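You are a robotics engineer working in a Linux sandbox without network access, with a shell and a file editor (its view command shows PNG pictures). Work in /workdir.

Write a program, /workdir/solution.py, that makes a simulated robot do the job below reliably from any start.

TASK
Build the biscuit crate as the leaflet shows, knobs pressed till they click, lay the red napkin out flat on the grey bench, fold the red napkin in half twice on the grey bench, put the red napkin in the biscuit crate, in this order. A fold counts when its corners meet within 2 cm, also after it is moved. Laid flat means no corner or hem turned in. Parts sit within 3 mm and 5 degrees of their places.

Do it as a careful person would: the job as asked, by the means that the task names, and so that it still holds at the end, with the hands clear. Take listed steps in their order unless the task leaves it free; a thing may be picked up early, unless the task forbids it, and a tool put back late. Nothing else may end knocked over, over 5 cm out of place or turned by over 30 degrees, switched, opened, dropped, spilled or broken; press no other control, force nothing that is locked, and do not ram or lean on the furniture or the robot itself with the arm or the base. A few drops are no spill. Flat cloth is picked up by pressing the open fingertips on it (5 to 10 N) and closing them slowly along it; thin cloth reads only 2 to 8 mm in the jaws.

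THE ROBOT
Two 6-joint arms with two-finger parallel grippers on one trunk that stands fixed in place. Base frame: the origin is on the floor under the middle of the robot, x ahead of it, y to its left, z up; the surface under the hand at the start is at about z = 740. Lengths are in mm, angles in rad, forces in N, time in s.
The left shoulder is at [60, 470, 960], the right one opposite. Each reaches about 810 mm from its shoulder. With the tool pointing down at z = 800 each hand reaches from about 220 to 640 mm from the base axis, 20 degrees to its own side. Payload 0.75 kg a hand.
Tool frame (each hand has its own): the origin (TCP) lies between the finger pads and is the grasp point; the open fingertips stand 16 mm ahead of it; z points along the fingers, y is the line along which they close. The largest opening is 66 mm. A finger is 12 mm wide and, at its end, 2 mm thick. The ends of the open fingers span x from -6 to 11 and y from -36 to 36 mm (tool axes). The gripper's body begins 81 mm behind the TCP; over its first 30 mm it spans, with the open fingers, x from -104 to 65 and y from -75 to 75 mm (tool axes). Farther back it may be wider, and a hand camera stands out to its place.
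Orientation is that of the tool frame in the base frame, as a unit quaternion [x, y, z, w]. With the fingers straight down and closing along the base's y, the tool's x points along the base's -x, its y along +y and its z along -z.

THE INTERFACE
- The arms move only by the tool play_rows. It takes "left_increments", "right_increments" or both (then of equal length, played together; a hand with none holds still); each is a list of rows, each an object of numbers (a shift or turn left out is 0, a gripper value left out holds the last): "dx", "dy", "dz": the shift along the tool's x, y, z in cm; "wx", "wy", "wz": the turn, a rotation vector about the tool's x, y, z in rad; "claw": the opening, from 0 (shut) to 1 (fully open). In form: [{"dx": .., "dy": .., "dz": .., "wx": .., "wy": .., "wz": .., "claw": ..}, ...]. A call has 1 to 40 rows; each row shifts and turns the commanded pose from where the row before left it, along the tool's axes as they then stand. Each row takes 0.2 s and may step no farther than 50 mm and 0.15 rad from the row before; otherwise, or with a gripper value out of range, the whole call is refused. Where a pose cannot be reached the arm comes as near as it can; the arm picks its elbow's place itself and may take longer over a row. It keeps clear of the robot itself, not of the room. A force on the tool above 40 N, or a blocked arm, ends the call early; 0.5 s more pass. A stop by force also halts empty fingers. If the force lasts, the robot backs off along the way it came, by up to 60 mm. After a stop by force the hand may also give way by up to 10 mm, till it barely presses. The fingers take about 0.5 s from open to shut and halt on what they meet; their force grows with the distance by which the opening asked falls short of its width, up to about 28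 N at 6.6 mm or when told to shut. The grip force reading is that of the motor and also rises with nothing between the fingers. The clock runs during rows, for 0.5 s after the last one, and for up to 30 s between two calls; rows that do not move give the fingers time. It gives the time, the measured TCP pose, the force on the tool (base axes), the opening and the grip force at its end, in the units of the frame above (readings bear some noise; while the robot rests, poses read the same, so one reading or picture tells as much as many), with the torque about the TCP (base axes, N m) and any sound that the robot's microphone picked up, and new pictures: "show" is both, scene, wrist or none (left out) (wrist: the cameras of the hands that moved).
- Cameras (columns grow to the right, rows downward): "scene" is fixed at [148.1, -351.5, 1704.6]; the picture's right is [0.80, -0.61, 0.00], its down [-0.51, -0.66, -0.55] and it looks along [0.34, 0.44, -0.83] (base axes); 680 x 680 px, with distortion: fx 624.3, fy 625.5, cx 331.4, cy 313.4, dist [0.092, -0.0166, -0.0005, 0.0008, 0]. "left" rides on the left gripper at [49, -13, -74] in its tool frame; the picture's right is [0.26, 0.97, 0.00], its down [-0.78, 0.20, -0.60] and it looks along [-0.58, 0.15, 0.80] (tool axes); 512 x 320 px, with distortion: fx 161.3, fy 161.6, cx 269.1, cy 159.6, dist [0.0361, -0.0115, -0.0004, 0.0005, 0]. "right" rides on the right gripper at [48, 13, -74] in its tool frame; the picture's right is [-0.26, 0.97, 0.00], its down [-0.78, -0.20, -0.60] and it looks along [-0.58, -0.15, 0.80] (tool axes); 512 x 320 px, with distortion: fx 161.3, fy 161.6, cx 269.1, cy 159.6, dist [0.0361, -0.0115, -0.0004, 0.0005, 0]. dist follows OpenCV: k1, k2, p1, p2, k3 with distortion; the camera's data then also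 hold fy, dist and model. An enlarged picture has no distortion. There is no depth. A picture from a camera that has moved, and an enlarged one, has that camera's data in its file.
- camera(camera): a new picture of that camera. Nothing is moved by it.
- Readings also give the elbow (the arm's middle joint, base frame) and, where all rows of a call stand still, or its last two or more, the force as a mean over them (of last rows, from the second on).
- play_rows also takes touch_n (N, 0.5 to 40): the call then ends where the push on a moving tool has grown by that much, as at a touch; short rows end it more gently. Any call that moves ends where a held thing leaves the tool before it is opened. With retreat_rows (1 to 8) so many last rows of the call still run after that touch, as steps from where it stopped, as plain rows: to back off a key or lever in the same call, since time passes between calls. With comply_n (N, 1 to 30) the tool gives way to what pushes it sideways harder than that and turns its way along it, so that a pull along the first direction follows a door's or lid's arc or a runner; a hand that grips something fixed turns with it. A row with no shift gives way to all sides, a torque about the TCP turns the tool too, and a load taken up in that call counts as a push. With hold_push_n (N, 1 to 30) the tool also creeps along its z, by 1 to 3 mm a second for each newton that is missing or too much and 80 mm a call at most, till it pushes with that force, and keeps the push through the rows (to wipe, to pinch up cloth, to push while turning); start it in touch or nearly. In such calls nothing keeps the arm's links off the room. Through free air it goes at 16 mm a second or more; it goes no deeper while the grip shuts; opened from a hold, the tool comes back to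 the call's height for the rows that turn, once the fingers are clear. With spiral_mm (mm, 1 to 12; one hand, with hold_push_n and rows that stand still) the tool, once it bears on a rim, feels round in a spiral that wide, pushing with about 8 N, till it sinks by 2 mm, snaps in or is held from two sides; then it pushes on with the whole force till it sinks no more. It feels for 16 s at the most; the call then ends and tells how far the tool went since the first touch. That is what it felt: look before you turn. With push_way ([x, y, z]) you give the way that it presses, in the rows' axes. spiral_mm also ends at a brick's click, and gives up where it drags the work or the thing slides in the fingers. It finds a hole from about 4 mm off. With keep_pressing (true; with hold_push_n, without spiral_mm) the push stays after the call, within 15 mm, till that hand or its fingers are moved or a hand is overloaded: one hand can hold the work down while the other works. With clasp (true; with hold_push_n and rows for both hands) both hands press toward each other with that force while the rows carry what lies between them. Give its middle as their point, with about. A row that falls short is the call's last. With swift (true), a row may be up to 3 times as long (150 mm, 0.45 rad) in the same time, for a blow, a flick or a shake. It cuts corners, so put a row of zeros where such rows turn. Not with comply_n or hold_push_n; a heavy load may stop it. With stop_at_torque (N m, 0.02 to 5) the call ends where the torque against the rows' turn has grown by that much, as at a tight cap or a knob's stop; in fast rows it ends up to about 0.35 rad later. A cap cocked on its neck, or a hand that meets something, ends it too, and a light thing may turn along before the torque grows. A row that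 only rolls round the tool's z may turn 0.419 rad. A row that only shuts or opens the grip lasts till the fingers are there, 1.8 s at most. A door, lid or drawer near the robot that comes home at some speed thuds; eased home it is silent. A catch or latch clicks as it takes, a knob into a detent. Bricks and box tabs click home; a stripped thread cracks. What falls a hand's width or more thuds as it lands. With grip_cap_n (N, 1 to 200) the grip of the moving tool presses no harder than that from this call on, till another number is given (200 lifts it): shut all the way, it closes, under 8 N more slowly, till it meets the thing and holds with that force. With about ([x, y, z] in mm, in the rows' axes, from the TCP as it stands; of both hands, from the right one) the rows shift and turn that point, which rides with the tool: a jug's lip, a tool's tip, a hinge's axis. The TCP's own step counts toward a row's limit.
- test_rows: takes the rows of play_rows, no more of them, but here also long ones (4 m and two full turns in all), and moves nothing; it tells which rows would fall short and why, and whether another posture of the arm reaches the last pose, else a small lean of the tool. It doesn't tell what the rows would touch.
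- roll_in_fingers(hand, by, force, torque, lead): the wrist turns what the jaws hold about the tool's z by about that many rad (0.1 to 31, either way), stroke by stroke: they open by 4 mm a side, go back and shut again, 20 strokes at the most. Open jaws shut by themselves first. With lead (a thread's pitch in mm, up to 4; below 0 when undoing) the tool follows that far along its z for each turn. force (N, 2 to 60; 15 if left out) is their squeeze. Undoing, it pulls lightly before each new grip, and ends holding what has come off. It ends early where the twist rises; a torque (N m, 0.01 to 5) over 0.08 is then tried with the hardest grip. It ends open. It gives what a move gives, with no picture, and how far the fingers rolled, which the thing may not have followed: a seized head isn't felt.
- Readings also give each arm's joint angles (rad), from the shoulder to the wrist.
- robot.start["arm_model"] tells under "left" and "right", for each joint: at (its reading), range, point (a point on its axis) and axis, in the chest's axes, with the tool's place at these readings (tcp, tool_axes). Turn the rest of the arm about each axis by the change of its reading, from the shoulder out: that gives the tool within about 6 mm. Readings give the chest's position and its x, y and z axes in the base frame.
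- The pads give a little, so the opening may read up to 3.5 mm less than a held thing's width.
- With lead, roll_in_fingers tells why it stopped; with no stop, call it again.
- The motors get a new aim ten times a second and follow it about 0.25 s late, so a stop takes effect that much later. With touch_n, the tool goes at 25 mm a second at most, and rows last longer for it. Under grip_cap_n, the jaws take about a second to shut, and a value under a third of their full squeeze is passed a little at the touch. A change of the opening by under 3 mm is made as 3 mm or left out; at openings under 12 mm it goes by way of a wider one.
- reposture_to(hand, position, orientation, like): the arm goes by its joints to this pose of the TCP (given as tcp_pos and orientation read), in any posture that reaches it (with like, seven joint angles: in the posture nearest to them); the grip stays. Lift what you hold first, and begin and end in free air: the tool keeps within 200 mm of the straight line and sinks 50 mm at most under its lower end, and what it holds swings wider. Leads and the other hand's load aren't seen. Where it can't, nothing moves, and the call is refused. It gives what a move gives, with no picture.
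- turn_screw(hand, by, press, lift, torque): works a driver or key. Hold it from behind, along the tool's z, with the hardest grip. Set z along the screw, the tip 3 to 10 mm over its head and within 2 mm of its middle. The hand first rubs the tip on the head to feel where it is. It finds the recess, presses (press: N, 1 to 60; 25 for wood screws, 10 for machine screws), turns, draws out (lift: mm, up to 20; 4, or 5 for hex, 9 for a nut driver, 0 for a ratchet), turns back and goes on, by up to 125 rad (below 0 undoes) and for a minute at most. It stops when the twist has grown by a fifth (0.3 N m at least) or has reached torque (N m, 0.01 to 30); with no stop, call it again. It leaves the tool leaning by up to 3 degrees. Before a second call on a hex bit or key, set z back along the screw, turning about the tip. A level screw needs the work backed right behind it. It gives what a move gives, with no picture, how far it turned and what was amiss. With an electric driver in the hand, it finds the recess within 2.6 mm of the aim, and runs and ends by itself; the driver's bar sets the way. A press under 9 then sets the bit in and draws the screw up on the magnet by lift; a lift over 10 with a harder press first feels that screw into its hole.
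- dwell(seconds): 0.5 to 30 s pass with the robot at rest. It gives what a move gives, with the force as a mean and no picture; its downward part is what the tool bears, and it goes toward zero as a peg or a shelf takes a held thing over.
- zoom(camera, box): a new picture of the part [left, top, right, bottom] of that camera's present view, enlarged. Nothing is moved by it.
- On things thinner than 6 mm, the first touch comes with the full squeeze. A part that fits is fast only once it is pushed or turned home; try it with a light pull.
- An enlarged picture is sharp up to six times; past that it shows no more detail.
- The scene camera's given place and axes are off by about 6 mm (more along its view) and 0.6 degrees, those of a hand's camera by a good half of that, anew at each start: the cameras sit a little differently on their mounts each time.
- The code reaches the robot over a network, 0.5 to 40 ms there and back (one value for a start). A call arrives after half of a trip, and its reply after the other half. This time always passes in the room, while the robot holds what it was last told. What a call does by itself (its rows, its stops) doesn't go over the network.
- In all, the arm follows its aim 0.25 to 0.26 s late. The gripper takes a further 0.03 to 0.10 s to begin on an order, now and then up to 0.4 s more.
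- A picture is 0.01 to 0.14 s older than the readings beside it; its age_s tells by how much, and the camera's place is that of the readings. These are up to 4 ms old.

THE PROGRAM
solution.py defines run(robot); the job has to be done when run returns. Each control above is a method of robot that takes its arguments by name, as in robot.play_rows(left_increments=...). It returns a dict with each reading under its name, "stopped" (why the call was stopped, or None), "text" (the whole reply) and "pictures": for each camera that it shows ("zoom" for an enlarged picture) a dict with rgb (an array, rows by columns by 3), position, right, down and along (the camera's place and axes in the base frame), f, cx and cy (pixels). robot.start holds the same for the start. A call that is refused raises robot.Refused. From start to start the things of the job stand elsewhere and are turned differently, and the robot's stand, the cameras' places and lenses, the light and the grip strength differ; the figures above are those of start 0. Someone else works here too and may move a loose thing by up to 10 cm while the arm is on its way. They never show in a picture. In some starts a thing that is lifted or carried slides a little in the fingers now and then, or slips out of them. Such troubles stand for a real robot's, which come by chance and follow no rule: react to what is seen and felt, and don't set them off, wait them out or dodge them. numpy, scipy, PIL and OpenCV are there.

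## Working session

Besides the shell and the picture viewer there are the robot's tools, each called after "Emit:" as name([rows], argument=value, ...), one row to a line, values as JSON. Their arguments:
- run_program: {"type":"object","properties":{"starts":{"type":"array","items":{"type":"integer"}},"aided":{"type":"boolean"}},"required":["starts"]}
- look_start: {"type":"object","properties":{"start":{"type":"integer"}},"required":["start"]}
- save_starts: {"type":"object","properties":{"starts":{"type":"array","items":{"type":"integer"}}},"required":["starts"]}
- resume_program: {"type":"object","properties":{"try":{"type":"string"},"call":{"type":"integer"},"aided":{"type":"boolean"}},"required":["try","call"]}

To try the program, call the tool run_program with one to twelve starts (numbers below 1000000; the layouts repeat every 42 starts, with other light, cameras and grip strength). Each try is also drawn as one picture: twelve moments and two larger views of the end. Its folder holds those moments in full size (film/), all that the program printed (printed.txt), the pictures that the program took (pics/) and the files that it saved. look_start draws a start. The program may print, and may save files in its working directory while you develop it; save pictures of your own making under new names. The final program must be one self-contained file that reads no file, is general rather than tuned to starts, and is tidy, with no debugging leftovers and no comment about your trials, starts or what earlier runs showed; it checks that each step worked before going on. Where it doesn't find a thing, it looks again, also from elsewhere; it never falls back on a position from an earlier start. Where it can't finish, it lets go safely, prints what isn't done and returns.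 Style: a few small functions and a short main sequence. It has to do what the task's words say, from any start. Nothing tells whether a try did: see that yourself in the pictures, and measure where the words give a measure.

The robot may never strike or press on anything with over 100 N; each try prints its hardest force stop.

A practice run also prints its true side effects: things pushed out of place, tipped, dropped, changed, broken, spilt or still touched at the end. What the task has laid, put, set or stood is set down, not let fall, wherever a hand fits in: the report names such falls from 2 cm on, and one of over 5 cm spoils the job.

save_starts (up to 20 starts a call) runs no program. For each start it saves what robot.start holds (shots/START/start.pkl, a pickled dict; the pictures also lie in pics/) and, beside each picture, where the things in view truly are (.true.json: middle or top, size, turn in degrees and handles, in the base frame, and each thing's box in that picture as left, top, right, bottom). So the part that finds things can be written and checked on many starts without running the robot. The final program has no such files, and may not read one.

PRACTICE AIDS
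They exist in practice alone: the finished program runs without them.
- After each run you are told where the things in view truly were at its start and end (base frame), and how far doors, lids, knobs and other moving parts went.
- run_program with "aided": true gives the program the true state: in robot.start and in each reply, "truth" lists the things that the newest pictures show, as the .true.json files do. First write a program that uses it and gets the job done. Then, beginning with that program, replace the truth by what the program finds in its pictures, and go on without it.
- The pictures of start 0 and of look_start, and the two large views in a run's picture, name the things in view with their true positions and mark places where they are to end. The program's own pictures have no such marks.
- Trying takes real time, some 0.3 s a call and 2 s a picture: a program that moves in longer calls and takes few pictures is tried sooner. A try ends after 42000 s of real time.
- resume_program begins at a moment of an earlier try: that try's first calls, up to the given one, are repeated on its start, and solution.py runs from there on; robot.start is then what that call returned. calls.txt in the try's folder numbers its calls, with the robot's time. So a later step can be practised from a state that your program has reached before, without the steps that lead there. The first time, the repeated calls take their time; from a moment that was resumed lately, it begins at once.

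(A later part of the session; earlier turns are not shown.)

```bash
cd /workdir && cat lib/d_shape.py lib/e_fit.py lib/f_parts.py lib/i_find.py
```

```text
# ---------------------------------------------------------------- shapes

def block(xs, ys, zs):
    return np.array([[x, y, z] for x in xs for y in ys for z in zs], float)


def lathe(profile, at=(0, 0), sides=32):
    a = np.arange(sides) * 2 * np.pi / sides
    return np.array([[at[0] + r * np.cos(t), at[1] + r * np.sin(t), z] for r, z in profile for t in a])


def slab(outline, ys):
    return np.array([[x, y, z] for x, z in outline for y in ys], float)


class Shape:
    """A rigid thing of one colour, made of convex solids, with sample points on its edges."""

    def __init__(self, colour, solids, holes=(), spacing=1.5):
        self.colour, self.corners = colour, np.vstack(solids)
        hulls = [ConvexHull(s) for s in solids]
        self.solids = [h.equations[np.unique(h.equations.round(4), axis=0, return_index=True)[1]] for h in hulls]
        self.vertices = [h.points[h.vertices] for h in hulls]
        self.balls = [(s.mean(0), np.linalg.norm(s - s.mean(0), axis=1).max()) for s in solids]
        samples = np.vstack([self.edge_samples(h, spacing) for h in hulls])
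        points, faces = samples[:, :3], samples[:, 6:].reshape(-1, 2, 3)
        bare = (self.distance(points + 0.2 * faces[:, 0]) > 0.02) & (self.distance(points + 0.2 * faces[:, 1]) > 0.02)
        samples = np.vstack([samples[bare]] + [self.rim_samples(*hole) for hole in holes])
        self.points, self.along, self.faces = samples[:, :3], samples[:, 3:6], samples[:, 6:].reshape(-1, 2, 3)
        self.rim = np.arange(len(samples)) >= bare.sum()
        self.sharp = (self.faces[:, 0] * self.faces[:, 1]).sum(1) < 0.75

    @staticmethod
    def edge_samples(hull, spacing):
        rows = []
        for i, (corners, neighbours) in enumerate(zip(hull.simplices, hull.neighbors)):
            for k, j in enumerate(neighbours):
                n, m = hull.equations[i, :3], hull.equations[j, :3]
                if j > i and n @ m < 0.9999:
                    a, b = hull.points[np.delete(corners, k)]
                    count = max(1, int(np.linalg.norm(b - a) / spacing))
                    rows += [np.r_[a + (b - a) * (s + 0.5) / count, unit(b - a), n, m] for s in range(count)]
        return np.array(rows)

    @staticmethod
    def rim_samples(centre, radius):
        return np.array([np.r_[centre + radius * level(a), level(a + 90), Z, Z] for a in range(0, 360, 15)])

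    def distance(self, points):
        """About how far each point lies outside the shape."""
        return np.min([(points @ p[:, :3].T + p[:, 3]).max(1) for p in self.solids], axis=0)

    def crossed(self, starts, ways, shrink=0.12):
        """Which of the segments from starts to starts + ways pass through the shape."""
        hit = np.zeros(len(starts), bool)
        lengths = (ways ** 2).sum(1)
        for planes, (centre, radius) in zip(self.solids, self.balls):
            nearest = np.clip(((centre - starts) * ways).sum(1) / lengths, 0, 1)
            i = np.flatnonzero(~hit & (((starts + nearest[:, None] * ways - centre) ** 2).sum(1) < radius ** 2))
            rate = ways[i] @ planes[:, :3].T + 1e-9
            t = -(starts[i] @ planes[:, :3].T + planes[:, 3] + shrink) / rate
            hit[i] = np.where(rate < 0, t, 0).max(1, initial=0) < np.where(rate > 0, t, 1).min(1, initial=1)
        return hit


# ---------------------------------------------------------------- fitting shapes to pictures

class Guess:
    """The pose of a thing or a camera, and how unsure it is (mm along and degrees about its own axes)."""

    def __init__(self, T, shape=None, shift=0.0, tilt=0.0):
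        self.shape, self.seen, self.matched = shape, 0, 0
        self.expect(T, shift, tilt)

    def expect(self, T, shift=0.0, tilt=0.0, axes=None):
        self.T = self.prior = T
        spread = np.r_[np.ones(3) * shift + 1e-3, np.radians(np.ones(3) * tilt) + 1e-6]
        axes = np.kron(np.eye(2), T[:3, :3] if axes is None else axes)
        self.stiffness, self.doubt = axes / spread ** 2 @ axes.T, axes * spread ** 2 @ axes.T
        return self

    @property
    def corners(self):
        return apply(self.T, self.shape.corners)

    @property
    def share(self):
        """The share of its edges that the last fit found in the pictures."""
        return self.matched / max(self.seen, 40)


def blocked(things, starts, ways, shrink=0.12):
    hit = np.zeros(len(starts), bool)
    for thing in things:
        hit |= thing.shape.crossed(apply(inv(thing.T), starts), ways @ thing.T[:3, :3], shrink)
    return hit


def visible_edges(thing, things, picture, eye, outline_only):
    """Edge points of the thing that the camera should see, their normals in the picture, and which are outline."""
    shape, T = thing.shape, thing.T
    sight = apply(inv(T), eye[:3, 3]) - shape.points
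    front = np.einsum("nkj,nj->nk", shape.faces, unit(sight))
    outline = front[:, 0] * front[:, 1] < 0
    crease = (front.min(1) > 0.12) & (shape.sharp | shape.rim)
    points = apply(T, shape.points)
    pixels = picture.project(points, eye)
    inside = np.all((pixels > 4) & (pixels < picture.size - 5), axis=1) & (apply(inv(eye), points)[:, 2] > 20)
    i = np.flatnonzero(inside & (outline if outline_only else outline | crease))
    i = i[~blocked(things, points[i], eye[:3, 3] - points[i])]
    along = picture.project(apply(T, shape.points[i] + 0.1 * shape.along[i]), eye) - pixels[i]
    outward = unit(shape.faces[i].sum(1)) @ T[:3, :3].T
    normals = unit(along[:, ::-1] * [1, -1])
    normals *= np.sign(((picture.project(points[i] + 0.1 * outward, eye) - pixels[i]) * normals).sum(1) + 1e-9)[:, None]
    cells = np.column_stack([pixels[i] // 5, np.round(normals * 1.5)]).astype(int)
    keep = np.unique(cells, axis=0, return_index=True)[1]
    i, normals, outward = i[keep], normals[keep], outward[keep]
    beside = points[i] + 0.6 * outward
    alike = [t for t in things if t.shape.colour == shape.colour]
    free = outline[i] & ~blocked(alike, beside, 400 * unit(beside - eye[:3, 3]), 0)
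    keep = free if outline_only else np.ones(len(i), bool)
    return shape.points[i][keep], pixels[i][keep], normals[keep], free[keep]


def profiles(image, pixels, normals, reach):
    """The image along each normal, from -reach to reach pixels."""
    at = (pixels[:, None] + normals[:, None] * np.arange(-reach, reach + 1)[:, None] - 0.5).astype(np.float32)
    across = (normals[:, None, ::-1] * [1.2, -1.2]).astype(np.float32)
    return np.mean([cv2.remap(image, at + k * across, None, cv2.INTER_LINEAR, borderMode=cv2.BORDER_REPLICATE)
                    for k in (-1, 0, 1)], axis=0)


def find_edges(picture, colour, pixels, normals, free, reach, coarse):
    """How far along each normal the edge lies in the picture, and how clear it is (0 to 1)."""
    pad = 6
    own = ndimage.uniform_filter1d(profiles(picture.likeness(colour), pixels, normals, reach + pad), 4, axis=1, origin=-1)
    dark = profiles(picture.likeness("robot"), pixels, normals, reach + pad)
    span = np.arange(pad, pad + 2 * reach + 1)
    before, after = own[:, span - 3], own[:, span + 2]
    clear = 1 - dark[:, span + 3]
    if coarse:
        score = np.maximum(before - after, 0) * clear
    else:
        line = profiles(picture.smooth, pixels, normals, reach + pad)
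        slope = np.linalg.norm(line[:, span + 1] - line[:, span - 1], axis=2)
        broad = np.linalg.norm(line[:, span + 4] - line[:, span - 4], axis=2)
        slope *= (slope > 0.3 * broad)
        strength = slope / (slope + 6 + 0.04 * line[:, span].mean(2))
        peak = slope >= ndimage.maximum_filter1d(slope, 3, axis=1)
        score = strength * peak * clear * np.maximum(before, 0.05) * np.where(free[:, None], 1 - 0.7 * after, 0.8)
    offsets = span - pad - reach
    best = np.argmax(score * np.exp(-0.6 * (offsets / reach) ** 2), axis=1)
    rows, found = np.arange(len(best)), offsets[best].astype(float)
    if not coarse:
        a, b, c = (np.linalg.norm(line[rows, span[best] + k + 1] - line[rows, span[best] + k - 1], axis=1) for k in (-1, 0, 1))
        found += np.clip(0.5 * (a - c) / np.minimum(a - 2 * b + c, -1e-6), -1, 1)
    return found, np.clip(score[rows, best] * 2 - 0.3, 0, 1)


def fit(views, things, others=(), reaches=(8, 5, 3, 1.5, 0.8, 0.6)):
    """Moves the things and the cameras until the things' edges lie on those in the pictures.

    views: (picture, Guess of its camera); others: things that only hide; reaches: how far (mm) each round looks."""
    unknowns = list(things) + list({id(eye): eye for _, eye in views}.values())
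    slot = {id(g): slice(6 * k, 6 * k + 6) for k, g in enumerate(unknowns)}
    for reach in reaches:
        coarse, matches = reach > 2.0, []
        for thing in things:
            thing.seen = thing.matched = 0
            for picture, eye in views:
                points, pixels, normals, free = visible_edges(thing, list(things) + list(others), picture, eye.T, coarse)
                if len(points) < 4:
                    continue
                scale = picture.f / np.median(apply(inv(eye.T) @ thing.T, points)[:, 2])
                span = int(np.clip(reach * scale, 5 if coarse else 2, 70))
                found, clear = find_edges(picture, thing.shape.colour, pixels, normals, free, span, coarse)
                matches.append((thing, picture, eye, points, normals, (pixels * normals).sum(1) + found, clear, span, scale))
        for shrink in (1.0, 0.6, 0.4, 0.3):
            H = block_diag(*[g.stiffness for g in unknowns])
            pull = np.concatenate([g.stiffness @ gap(g.T, g.prior) for g in unknowns])
            for thing, picture, eye, points, normals, target, clear, span, scale in matches:
                world = apply(thing.T, points)
                local = apply(inv(eye.T), world)
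                miss = target - (picture.project(world, eye.T) * normals).sum(1)
                slope = np.column_stack([normals, -(normals * local[:, :2]).sum(1) / local[:, 2]])
                slope = (slope * picture.f / local[:, 2:]) @ eye.T[:3, :3].T
                J = np.zeros((len(world), len(H)))
                J[:, slot[id(thing)]] = np.hstack([slope, np.cross(world - thing.T[:3, 3], slope)])
                J[:, slot[id(eye)]] = -np.hstack([slope, np.cross(world - eye.T[:3, 3], slope)])
                width = max(span * shrink, 0.8)
                noise = (0.5 * width + 2 if coarse else 0.6) + 0.15 * scale
                weight = clear / (1 + (miss / width) ** 2) ** 2 / noise ** 2 / 8
                H += J.T @ (J * weight[:, None])
                pull += J.T @ (weight * miss)
                if shrink == 0.3:
                    thing.seen += len(miss)
                    thing.matched += int(((np.abs(miss) < max(1.0, 0.4 * scale)) & (clear > 0.2)).sum())
            step = np.linalg.solve(H, pull)
            for g in unknowns:
                g.T = nudged(g.T, step[slot[id(g)]])
    doubt = np.linalg.inv(H)
    for g in unknowns:
        g.doubt = doubt[slot[id(g)], slot[id(g)]]
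    return matches


def paint(things, to_pixels, eye, size):
    """A picture of the things as the eye sees them: in each pixel the number of the thing, or -1."""
    canvas = np.full(size[::-1], -1, np.int16)
    solids = [(k, apply(thing.T, vertices)) for k, thing in enumerate(things) for vertices in thing.shape.vertices]
    for k, points in sorted(solids, key=lambda s: -np.linalg.norm(s[1].mean(0) - eye[:3, 3]) - 1e3 * (s[1][:, 2].max() < BENCH + 9)):
        cv2.fillConvexPoly(canvas, cv2.convexHull(np.round((to_pixels(points) - 0.5) * 8).astype(np.int32)), k, shift=3)
    return canvas


def search(picture, eye, things, reach, yaws, cell=2.5):
    """Shifts and turns a group of things over the bench to where its colours suit the picture best. Gives that score."""
    middle = np.vstack([t.corners for t in things]).mean(0)
    half = int(max(np.linalg.norm(t.corners - middle, axis=1).max() for t in things) / cell) + 25
    span = np.arange(-half - int(reach / cell), half + int(reach / cell)) * cell + cell / 2
    plane = middle + span[None, :, None] * X + span[:, None, None] * Y
    at = (picture.project(plane, eye) - 0.5).astype(np.float32)
    flat = lambda image: cv2.remap(image, at, None, cv2.INTER_LINEAR)
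    free = flat(1 - picture.likeness("robot"))
    signs = {colour: (2 * flat(picture.likeness(colour)) - 1) * free for colour in {t.shape.colour for t in things} - {"grey"}}
    on_plane = lambda p: (eye[:2, 3] + (p - eye[:3, 3])[:, :2] * ((middle[2] - eye[2, 3]) / (p[:, 2:] - eye[2, 3])) - middle[:2]) / cell + half
    best = (-np.inf, None)
    for yaw in yaws:
        motion = frame(middle, turn(Z, yaw)) @ frame(-middle)
        labels = paint([Guess(motion @ t.T, t.shape) for t in things], on_plane, eye, (2 * half, 2 * half))
        ring = cv2.dilate(np.uint8(labels >= 0), np.ones((11, 11))) & (labels < 0)
        score = 0
        for colour, sign in signs.items():
            own = np.isin(labels, [k for k, t in enumerate(things) if t.shape.colour == colour])
            weights = own / max(own.sum(), 200) - 0.5 * ring / ring.sum()
            score = score + cv2.matchTemplate(sign, weights.astype(np.float32), cv2.TM_CCORR) / (1.5 * len(signs))
        _, top, _, (column, row) = cv2.minMaxLoc(score)
        best = max(best, (top, shifted(motion, (np.array([column, row, int(reach / cell)]) - int(reach / cell)) * cell)), key=lambda b: b[0])
    for thing in things:
        thing.T = best[1] @ thing.T
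    return best[0]


# ---------------------------------------------------------------- the parts of the crate

FLOOR, POST_TOP, PEG_TOP, PITCH = 8.0, 58.6, 77.6, 115.0     # heights over the bench; grooves and pegs lie at +-PITCH


def base_shape():
    plate = np.vstack([block([-125.5, 125.5], [-125.5, 125.5], [0, FLOOR]), block([-126, 126], [-126, 126], [0.5, 7.5])])
    ribs = [slab([(a, FLOOR), (b, FLOOR), (a, POST_TOP - 4), (b, POST_TOP - 4), (a + 1.5, POST_TOP), (b - 1.5, POST_TOP)],
                 [104, 110]) for a, b in ((104, 111.6), (118.4, 126))]
    post = [block([110, 126], [110, 126], [FLOOR, POST_TOP]), *ribs, *(rib[:, [1, 0, 2]] for rib in ribs),
            lathe([(3.9, POST_TOP), (3.9, PEG_TOP - 3), (2.8, PEG_TOP)], (PITCH, PITCH))]
    return Shape("wood", [plate] + [solid @ turn(Z, 90 * k).T for k in range(4) for solid in post])


def side_shape(colour):
    arch = slab([(90 * np.cos(a), 50 + 22 * np.sin(a)) for a in np.linspace(0, np.pi, 25)], [-3, 3])
    return Shape(colour, [block([-109, 109], [-3, 3], [0, 50])] + [arch] * (colour == "cream"))


def rail_shape():
    leg = [(46.8, 8), (37.3, 8), (37.3, 32)] + [(35.5 + 11.3 * np.cos(a), 30.7 + 11.3 * np.sin(a)) for a in np.linspace(0, np.pi / 2, 5)]
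    solids = [block([-126, 126], [-11, 11], [0, 8]), block([-37.5, 37.5], [-6, 6], [32, 42])]
    return Shape("brown", solids + [slab([(s * x, z) for x, z in leg], [-6, 6]) for s in (1, -1)],
                 holes=[(np.array([s * PITCH, 0, 8]), 4.35) for s in (1, -1)])


BASE, RAIL = base_shape(), rail_shape()
RED, CREAM, GREEN = map(side_shape, ("red", "cream", "green"))
KNOB = Shape("red", [lathe([(8.8, 0), (8.8, 10.7)]), lathe([(8.8, 10.7), (11, 15.4), (11, 20), (7.8, 26), (3, 28)])])
BULB = np.array([0, 0, 17.7])            # the middle of a knob's head
RACK = Shape("grey", [block([-121, 121], [-68, 68], [0, 11.5])])
BOARD = Shape("grey", [block([-185, 135], [-75, 150], [-8, 0]), block([-100, 100], [75, 150], [0, 12])]
              + [lathe([(3, 0), (3, 8)], (-165, 37.5 + y), 8) for y in (-80, -27, 27, 80)], spacing=50)


# ---------------------------------------------------------------- finding the parts

KIT = ((GREEN, -90, 8), (CREAM, -55, 8), (RED, -20, 8), (GREEN, 15, 8), (RAIL, 53, 20), (RAIL, 96, 20))   # as they stand on their board


def survey(cell):
    """Finds the base and the board of parts, and with them the scene camera's true place."""
    picture = cell.scene.shoot()
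    base = Guess(frame([450, 100, BENCH]), BASE)
    parts = [Guess(frame([475, 400 + y, BENCH + z]), shape) for shape, y, z in KIT]
    rack = Guess(parts[1].T @ frame(17.5 * Y), RACK)
    scores = search(picture, picture.eye, [base], 250, range(-45, 45, 3)), search(picture, picture.eye, parts + [rack], 220, range(-30, 31, 3))
    cell.things = [base, *parts, rack]
    views = cell.views([base.corners, np.vstack([p.corners for p in parts])], trust=25)
    for reaches in (NEAR, CLOSE):
        base.expect(base.T, (8, 8, 0), (0, 0, 3))
        for part in parts:
            part.expect(part.T, (8, 8, 0), (0.2, 0, 2))
        cell.fit(views, [base, *parts], reaches)
    rack.T = parts[1].T @ frame(17.5 * Y)
    cell.scene_eye = views[0][1].T
    draw('survey', views, cell.things[:-1], cell.things)
    log('survey', *scores, [round(t.share, 2) for t in cell.things], deg(gap(views[0][1].prior, views[0][1].T)))
    cell.base, cell.rack = base, rack
    cell.left.wall = max(cell.left.wall, parts[-1].T[1, 3] + 100)
    return parts
```

```bash
cd /workdir && cat lib/j_crate.py lib/dev.py
```

```text
# ---------------------------------------------------------------- sides and rails

CRATE_AT = frame([398, 72, BENCH], turn(Z, -3))      # where the left arm reaches all of the crate
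CARRY = BENCH + 165                                  # with the tool this high, what it carries clears the crate


def strain(q):
    """How awkward a posture is: near a joint's end, with the elbow stretched, or with the wrist straight."""
    room = np.minimum(q - LIMITS[:, 0], LIMITS[:, 1] - q)
    return 10 * np.maximum(0.25 - room, 0).sum() + 3 * max(1.0 - q[2], 0) + 6 * max(0.5 - abs(q[4]), 0) + 0.5 * (q[4] < 0) + 0.1 * abs(q[5])


def column(arm, T, top):
    """The strain of going straight down to T from the height top, and the posture up there."""
    start = arm.posture(T)
    postures = None if start is None else arm.postures(line(T, shifted(T, (top - T[2, 3]) * Z), step=45), start)
    return (np.inf, None) if postures is None else (max(map(strain, [start] + postures)), postures[-1])


def swing_over(arm, T, top):
    cost, q = column(arm, T, top)
    if q is None:
        raise Failed(f"the {arm.side} arm cannot reach {T[:3, 3].round()}")
    arm.swing(shifted(T, (top - T[2, 3]) * Z), q)


def grip_height(part):
    return 35.0 if part.shape is RAIL else part.shape.corners[:, 2].max() - 9


def wall_holds(part):
    """The ways to hold a side or a rail in its middle, leaning along it, each with a cost."""
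    return [((lean / 18) ** 2, frame(grip_height(part) * Z, turn(Y, lean) @ pointing_down(flip)) @ frame(-3 * X))
            for flip in (0, 180) for lean in range(-40, 41, 5)]


def cheapest(arm, ways):
    """Of ways (cost, tool pose at the start, at the end, ...), the one that is easiest for the arm."""
    def effort(way):
        (a, first), (b, last) = (column(arm, T, max(CARRY, T[2, 3] + 50)) for T in way[1:3])
        return way[0] + a + b + (0.3 * np.abs(first - last).max() if np.isfinite(a + b) else 0)
    cost, best = min(((effort(way), way) for way in ways), key=lambda pair: pair[0])
    log('plan', cost, best[0])
    if not np.isfinite(cost):
        raise Failed(f"a part of the crate is out of the {arm.side} arm's reach")
    return best


def watch_from(cell, bearing):
    """Turns a hand's camera on the crate: the left one from the left, else the right one."""
    cell.watcher = cell.left if bearing > 0 else cell.right
    poses = [aimed(cell.watcher, cell.base.T[:3, 3] + 40 * Z, distance, bearing, elevation) for distance, elevation in ((400, 36), (450, 55), (560, 40))]
    cell.watcher.swing(next((T for T in poses if cell.watcher.posture(T) is not None), poses[0]))


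def find_crate(cell):
    """Checks that the crate is where it was, and looks for it if it is not."""
    base, arm = cell.base, cell.watcher
    for attempt in range(4):
        before = base.expect(base.T, (8, 8, 0), (0, 0, 3)).T
        cell.fit(cell.views([base.corners], cell.arms if attempt > 1 else [arm], scene=attempt > 0), [base], (12,) + NEAR)
        log('crate', attempt, base.share, deg(gap(before, base.T))[[0, 1, 5]])
        if base.share > 0.3:
            return cell.place_crate(base.T)
        cell.place_crate(before)
        picture, eye = (arm.camera.shoot(), arm.eye(arm.joints)) if attempt == 1 else (cell.scene.shoot(), cell.scene_eye)
        search(picture, eye, [base, *cell.built], 140, range(-45, 45, 3))
    raise Failed("the crate is not to be seen")


def crate_holds(cell):
    """Where the crate, as far as it is built, can be held to draw it along."""
    if not cell.built:
        return [(0, frame([-PITCH, y, 45], pointing_down(yaw))) for y in (-PITCH, PITCH) for yaw in (0, 90, -90)]
    tops = {tuple(place[:2, 3]): (part, place) for part, place in cell.built.items() if part.shape is not KNOB}
    return [(cost, place @ hold) for part, place in tops.values() for cost, hold in wall_holds(part)]


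def move_crate(cell, arm, goal):
    """Draws the crate over the bench, going past the goal by as much as it lags."""
    base = cell.base
    arrived = lambda: np.all(np.abs(gap(base.T, goal)[[0, 1, 5]]) < [9, 9, 0.1])
    for _ in range(4):
        log('move', deg(gap(base.T, goal))[[0, 1, 5]])
        if arrived():
            return
        hold = cheapest(arm, [(cost, base.T @ hold, goal @ hold, hold) for cost, hold in crate_holds(cell)])[3]
        swing_over(arm, base.T @ hold, CARRY + 15)
        arm.move(shifted(base.T @ hold, 60 * Z), width=46, rest=1)
        before = base.T
        find_crate(cell)
        if np.linalg.norm(gap(before, base.T)[:3]) < 8:
            arm.move(base.T @ hold, step=8, rest=1)
            arm.grip(0, 4)
            rep(arm, 'post')
            for _ in range(4 if arm.width > 3 else 0):
                start = arm.goal @ inv(hold)
                arm.play([T @ hold for T in line(start, nudged(start, gap(base.T, goal) * [1, 1, 0, 0, 0, 1]), step=5)])
                cell.place_crate(frame((arm.pose @ inv(hold))[:3, 3] * [1, 1, 0] + BENCH * Z, goal[:3, :3]))
                find_crate(cell)
                log('  dragged', deg(gap(base.T, goal))[[0, 1, 5]], arm.force)
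                if arrived():
                    break
            arm.relax()
            arm.grip(46)
        arm.rise(CARRY + 15)
        find_crate(cell)
    raise Failed("the crate does not come to where it is needed")


def take_part(cell, part, hold, opening):
    """Lifts a side or a rail off the board. Gives the tool's pose on it."""
    arm = cell.left
    swing_over(arm, part.T @ hold, CARRY)
    arm.move(shifted(part.T @ hold, 55 * Z), width=opening, rest=1)
    arm.settle()
    part.expect(part.T, (3, 3, 0), (0.2, 0, 1))
    views = cell.views([part.corners], [arm], scene=False)
    cell.fit(views, [part])
    draw('take', views, [part], cell.things)
    log('take', part.share, deg(gap(part.prior, part.T)))
    arm.move(shifted(part.T @ hold, 35 * Z), part.T @ hold, step=8, rest=1)
    arm.grip(0, 4)
    rep(arm, 'shut')
    hold = inv(part.T) @ arm.pose
    hold[1, 3] = 0
    arm.move(shifted(arm.goal, 25 * Z), step=6)
    arm.rise(CARRY + 25)
    rep(arm, 'lifted')
    return hold


def watch_part(cell, part, hold):
    """Looks at the part in the left hand and at the crate. Gives the tool's pose on the part."""
    arm, base = cell.left, cell.base
    arm.read(cell.robot.dwell(seconds=0.5))
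    if arm.width < 2.5:
        raise Failed("a part has slipped out of the fingers")
    part.expect(arm.pose @ inv(hold), (4, 1, 4), (0.7, 3, 0.7))
    base.expect(base.T, (3, 3, 0), (0, 0, 1))
    ends = [apply(part.T, block([x - 25, x + 25], [-20, 20], [-50, 40])) for x in (-105, 105)]
    views = cell.views(ends + [np.vstack([part.corners, base.corners])], [cell.right], scene=False)
    cell.fit(views, [part, base])
    cell.place_crate(base.T)
    draw('watch', views, [part, base], cell.things)
    log('  watch', part.share, base.share, 'part', deg(gap(part.prior, part.T)), 'base', deg(gap(base.prior, base.T))[[0, 1, 5]], 'err', gap(arm.goal, arm.pose)[:3], 'F', arm.force)
    return inv(part.T) @ arm.pose


def misfit(part, seat):
    """How far each end of a side or a rail is from its place, in the place's axes."""
    ends = np.array([-PITCH * X, PITCH * X])
    return apply(inv(seat) @ part.T, ends) - ends


def wiggle(arm, radius, twist):
    T = arm.goal
    circles = [np.r_[radius * min(1, a / 540) * level(a), 0, 0, twist * np.sin(np.radians(0.6 * a))] for a in range(0, 1080, 45)]
    arm.play([nudged(T, step) for step in circles] + [T, T], lead=False)


def fit_part(cell, part, place, bearing):
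    """Takes a side or a rail from the board and lowers it into its place (given in the base's frame)."""
    arm = cell.left
    opening, entry = (28, PEG_TOP - POST_TOP) if part.shape is RAIL else (20, POST_TOP - FLOOR)
    places = (place, place @ frame(R=turn(Z, 180)))
    hold, place = cheapest(arm, [(cost, part.T @ hold, cell.base.T @ p @ hold, hold, p) for cost, hold in wall_holds(part) for p in places])[3:]
    hold = take_part(cell, part, hold, opening)
    watch_from(cell, bearing)
    over = lambda up: shifted(cell.base.T @ place @ hold, up * Z)
    highest = lambda: misfit(part, cell.base.T @ place)[:, 2].max()
    swing_over(arm, over(0), max(CARRY, over(PEG_TOP - place[2, 3] + 35)[2, 3]))
    for attempt in range(5):
        for up, step in ((PEG_TOP - place[2, 3] + 14, 8), (entry + 6, 4)):
            arm.move(over(arm.goal[2, 3] - over(0)[2, 3] - 5), over(up), step=step, rest=1)
            arm.settle()
            hold = watch_part(cell, part, hold)
            log('   misfit', up, misfit(part, cell.base.T @ place).ravel())
        arm.move(over(entry + 4), over(entry - 10), step=2, rest=2)
        hold = watch_part(cell, part, hold)
        log('   misfit in', misfit(part, cell.base.T @ place).ravel())
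        if highest() > entry - 4.5:
            wiggle(arm, 2.5, 0.01)
            hold = watch_part(cell, part, hold)
            log('   misfit wiggled', misfit(part, cell.base.T @ place).ravel())
        if highest() <= entry - 4.5:
            arm.move(over(entry - 13), over(-4), step=4, rest=2)
            hold = watch_part(cell, part, hold)
            log('   misfit down', misfit(part, cell.base.T @ place).ravel())
            if highest() < 2.5:
                break
        arm.rise(over(PEG_TOP - place[2, 3] + 35)[2, 3], step=6)
    else:
        raise Failed("a side or a rail does not go into its place")
    arm.relax(1)
    arm.grip(opening + 4)
    arm.rise(CARRY)
    cell.built[part] = place
    cell.place_crate(cell.base.T)


def build_walls(cell, parts):
    green, cream, red, other_green, rail, other_rail = parts
    for part, x, y in ((cream, 1, 0), (red, -1, 0), (green, 0, 1), (other_green, 0, -1), (rail, 0, 1), (other_rail, 0, -1)):
        log('== part', part.shape.colour, x, y)
        place = frame([x * PITCH, y * PITCH, POST_TOP if part.shape is RAIL else FLOOR], turn(Z, 90 * x))
        fit_part(cell, part, place, -70 if x < 0 else -110)


import time, pickle, os
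np.set_printoptions(precision=1, suppress=True, linewidth=200)
LOG = open('log.txt', 'w')
CLOCK = [0.0, 0]
def log(*a):
    print('%4.0f #%d' % tuple(CLOCK), *['%.2f' % x if isinstance(x, float) else x for x in a], file=LOG); LOG.flush()
class Spy:
    def __init__(s, robot): s.r = robot; s.start = robot.start; s.Refused = robot.Refused
    def __getattr__(s, n):
        f = getattr(s.r, n)
        def g(**k):
            CLOCK[1] += 1
            r = f(**k)
            if 'clock' in r: CLOCK[0] = r['clock']
            if r.get('stopped'): log('   STOP', n, r['stopped'][:150])
            for l in r.get('text', '').split('\n'):
                if 'sound' in l or 'hear' in l: log('   SOUND', l[:150])
            return r
        return g
def rep(a, tag=''):
    g = gap(a.goal, a.pose)
    log(tag, a.side[0], 'p', a.pose[:3, 3], 'err', g[:3], np.degrees(g[3:]), 'F', a.force, 'w', a.width)
def truths(robot, cam='scene'):
    return robot.camera(camera=cam).get('truth', [])
def truth(robot, name, cam='scene'):
    return [t for t in truths(robot, cam) if t['name'] == name]
def true_frame(t,z=740,dyaw=90):
    return frame([*t['centre'][:2],z],turn(Z,t['yaw']+dyaw))
def deg(g): return np.r_[g[:3], np.degrees(g[3:])]
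def draw(name, views, things, others=()):
    ims=[]
    for pic, eye in views:
        im = pic.rgb.copy()
        for t in things:
            pts,px,n,free=visible_edges(t,list(things)+[o for o in others if o not in things],pic,eye.T,False)
            for p,f in zip(px,free):
                x,y=p.astype(int); im[y:y+2,x:x+2]=(0,255,255) if f else (0,0,255)
        k=400/im.shape[0]
        ims.append(cv2.resize(im,None,fx=k,fy=k,interpolation=cv2.INTER_AREA if k<1 else cv2.INTER_CUBIC))
    cv2.imwrite('v%04d_%s.jpg' % (CLOCK[1], name), np.hstack(ims)[..., ::-1])
def checkpoint(cell, name):
    import copy
    r = cell.robot
    for o in (cell, cell.scene, *cell.arms, *[a.camera for a in cell.arms]): o.robot = None
    shapes = {id(globals()[n]): n for n in ('BASE', 'RAIL', 'RED', 'CREAM', 'GREEN', 'KNOB', 'RACK')}
    state = dict(call=CLOCK[1], scene_eye=cell.scene_eye, things=[(t.T, shapes[id(t.shape)], cell.built.get(t)) for t in cell.things],
                 arms=[{k: v for k, v in a.__dict__.items() if k not in ('camera', 'robot', 'holding')} for a in cell.arms], start=r.start)
    for o in (cell, cell.scene, *cell.arms, *[a.camera for a in cell.arms]): o.robot = r
    pickle.dump(state, open(name + '.pkl', 'wb')); log('CHECKPOINT', name)
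def restore(robot, path, call=None):
    state = pickle.load(open(path, 'rb')); now = robot.start
    robot.start = state['start']; CLOCK[1] = call or state['call']
    cell = Cell(robot); cell.scene_eye = state['scene_eye']
    for a, d in zip(cell.arms, state['arms']): a.__dict__.update(d)
    if call:
        now = robot.dwell(seconds=0.5)
        for a in cell.arms:
            a.read(now); a.goal, a.q, a.aim, a.at, a.trim = a.pose, a.joints, a.told(a.joints), a.joints, np.zeros(6)
    for T, n, place in state['things']:
        t = Guess(T, globals()[n]); cell.things.append(t)
        if place is not None: cell.built[t] = place
        if n == 'BASE': cell.base = t
        if n == 'RACK': cell.rack = t
    return cell
def draw_look(look, middle, half, name='look', marks=()):
    h = half * 1.15; n = 330 if half > 120 else 200
    xs = middle[0] + np.linspace(h, -h, n); ys = middle[1] + np.linspace(h, -h, n)
    P = np.stack(np.broadcast_arrays(xs[:, None], ys[None, :], 741.), -1)
    im = cv2.remap(look.picture.rgb, (look.picture.project(P, look.eye) - 0.5).astype(np.float32), None, cv2.INTER_LINEAR)
    px = lambda p: (int((middle[1] + h - p[1]) * (n - 1) / (2 * h)), int((middle[0] + h - p[0]) * (n - 1) / (2 * h)))
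    for T in marks:
        if np.ndim(T) == 1: cv2.circle(im, px(T), 3, (0, 0, 255), 1)
        else:
            for d in (X, Y): cv2.line(im, px(T[:3, 3]), px(apply(T, 30 * d)), (0, 0, 255), 1)
    cv2.imwrite(('v%04d_%s.jpg' if half > 120 or PEEK[0] else 'h%04d_%s.jpg') % (CLOCK[1], name), im[..., ::-1])
    p = look.picture
    if not marks: pickle.dump(dict(rgb=p.rgb, f=p.f, centre=p.centre, eye=look.eye, white=p.white, middle=middle, half=half), open('v%04d_%s.pkl' % (CLOCK[1], name), 'wb'))
def snap(arm, at, tag, half=55):
    pic = arm.camera.shoot(arm.camera.box_round(np.asarray(at) + block([-half, half], [-half, half], [0, 25]), arm.eye(arm.joints), 0))
    cv2.imwrite('p%04d_%s.jpg' % (CLOCK[1], tag), pic.rgb[..., ::-1])
def gaps(robot, tag):
    t = nap(robot, tag)
    if t:
        C = np.array(t['own_corners'])
        log('      gaps', [round(float(np.linalg.norm(C[i] - C[j]))) for i, j in ((0, 1), (0, 2), (0, 3), (1, 2), (1, 3), (2, 3))])
def nap(robot, tag='', box=None):
    r = robot.camera(camera='scene')
    if tag in ('hang2', 'end') or tag[:1] == '!': cv2.imwrite('v%04d_s_%s.jpg' % (CLOCK[1], tag), np.asarray(r['pictures']['scene']['rgb'])[..., ::-1])
    for t in r.get('truth', []):
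        if 'napkin' in t['name']:
            log('   NAP', tag, np.array(t['own_corners']).astype(int).tolist(), t['lies_open'], t['top_z']); return t
PEEK = [False]
def peek(arms, tag, half=40):
    if PEEK[0]:
        for a in arms: snap(a, stance_of(a)[:3] - 8 * Z, tag + a.side[0], half); rep(a, '    ' + tag)
```

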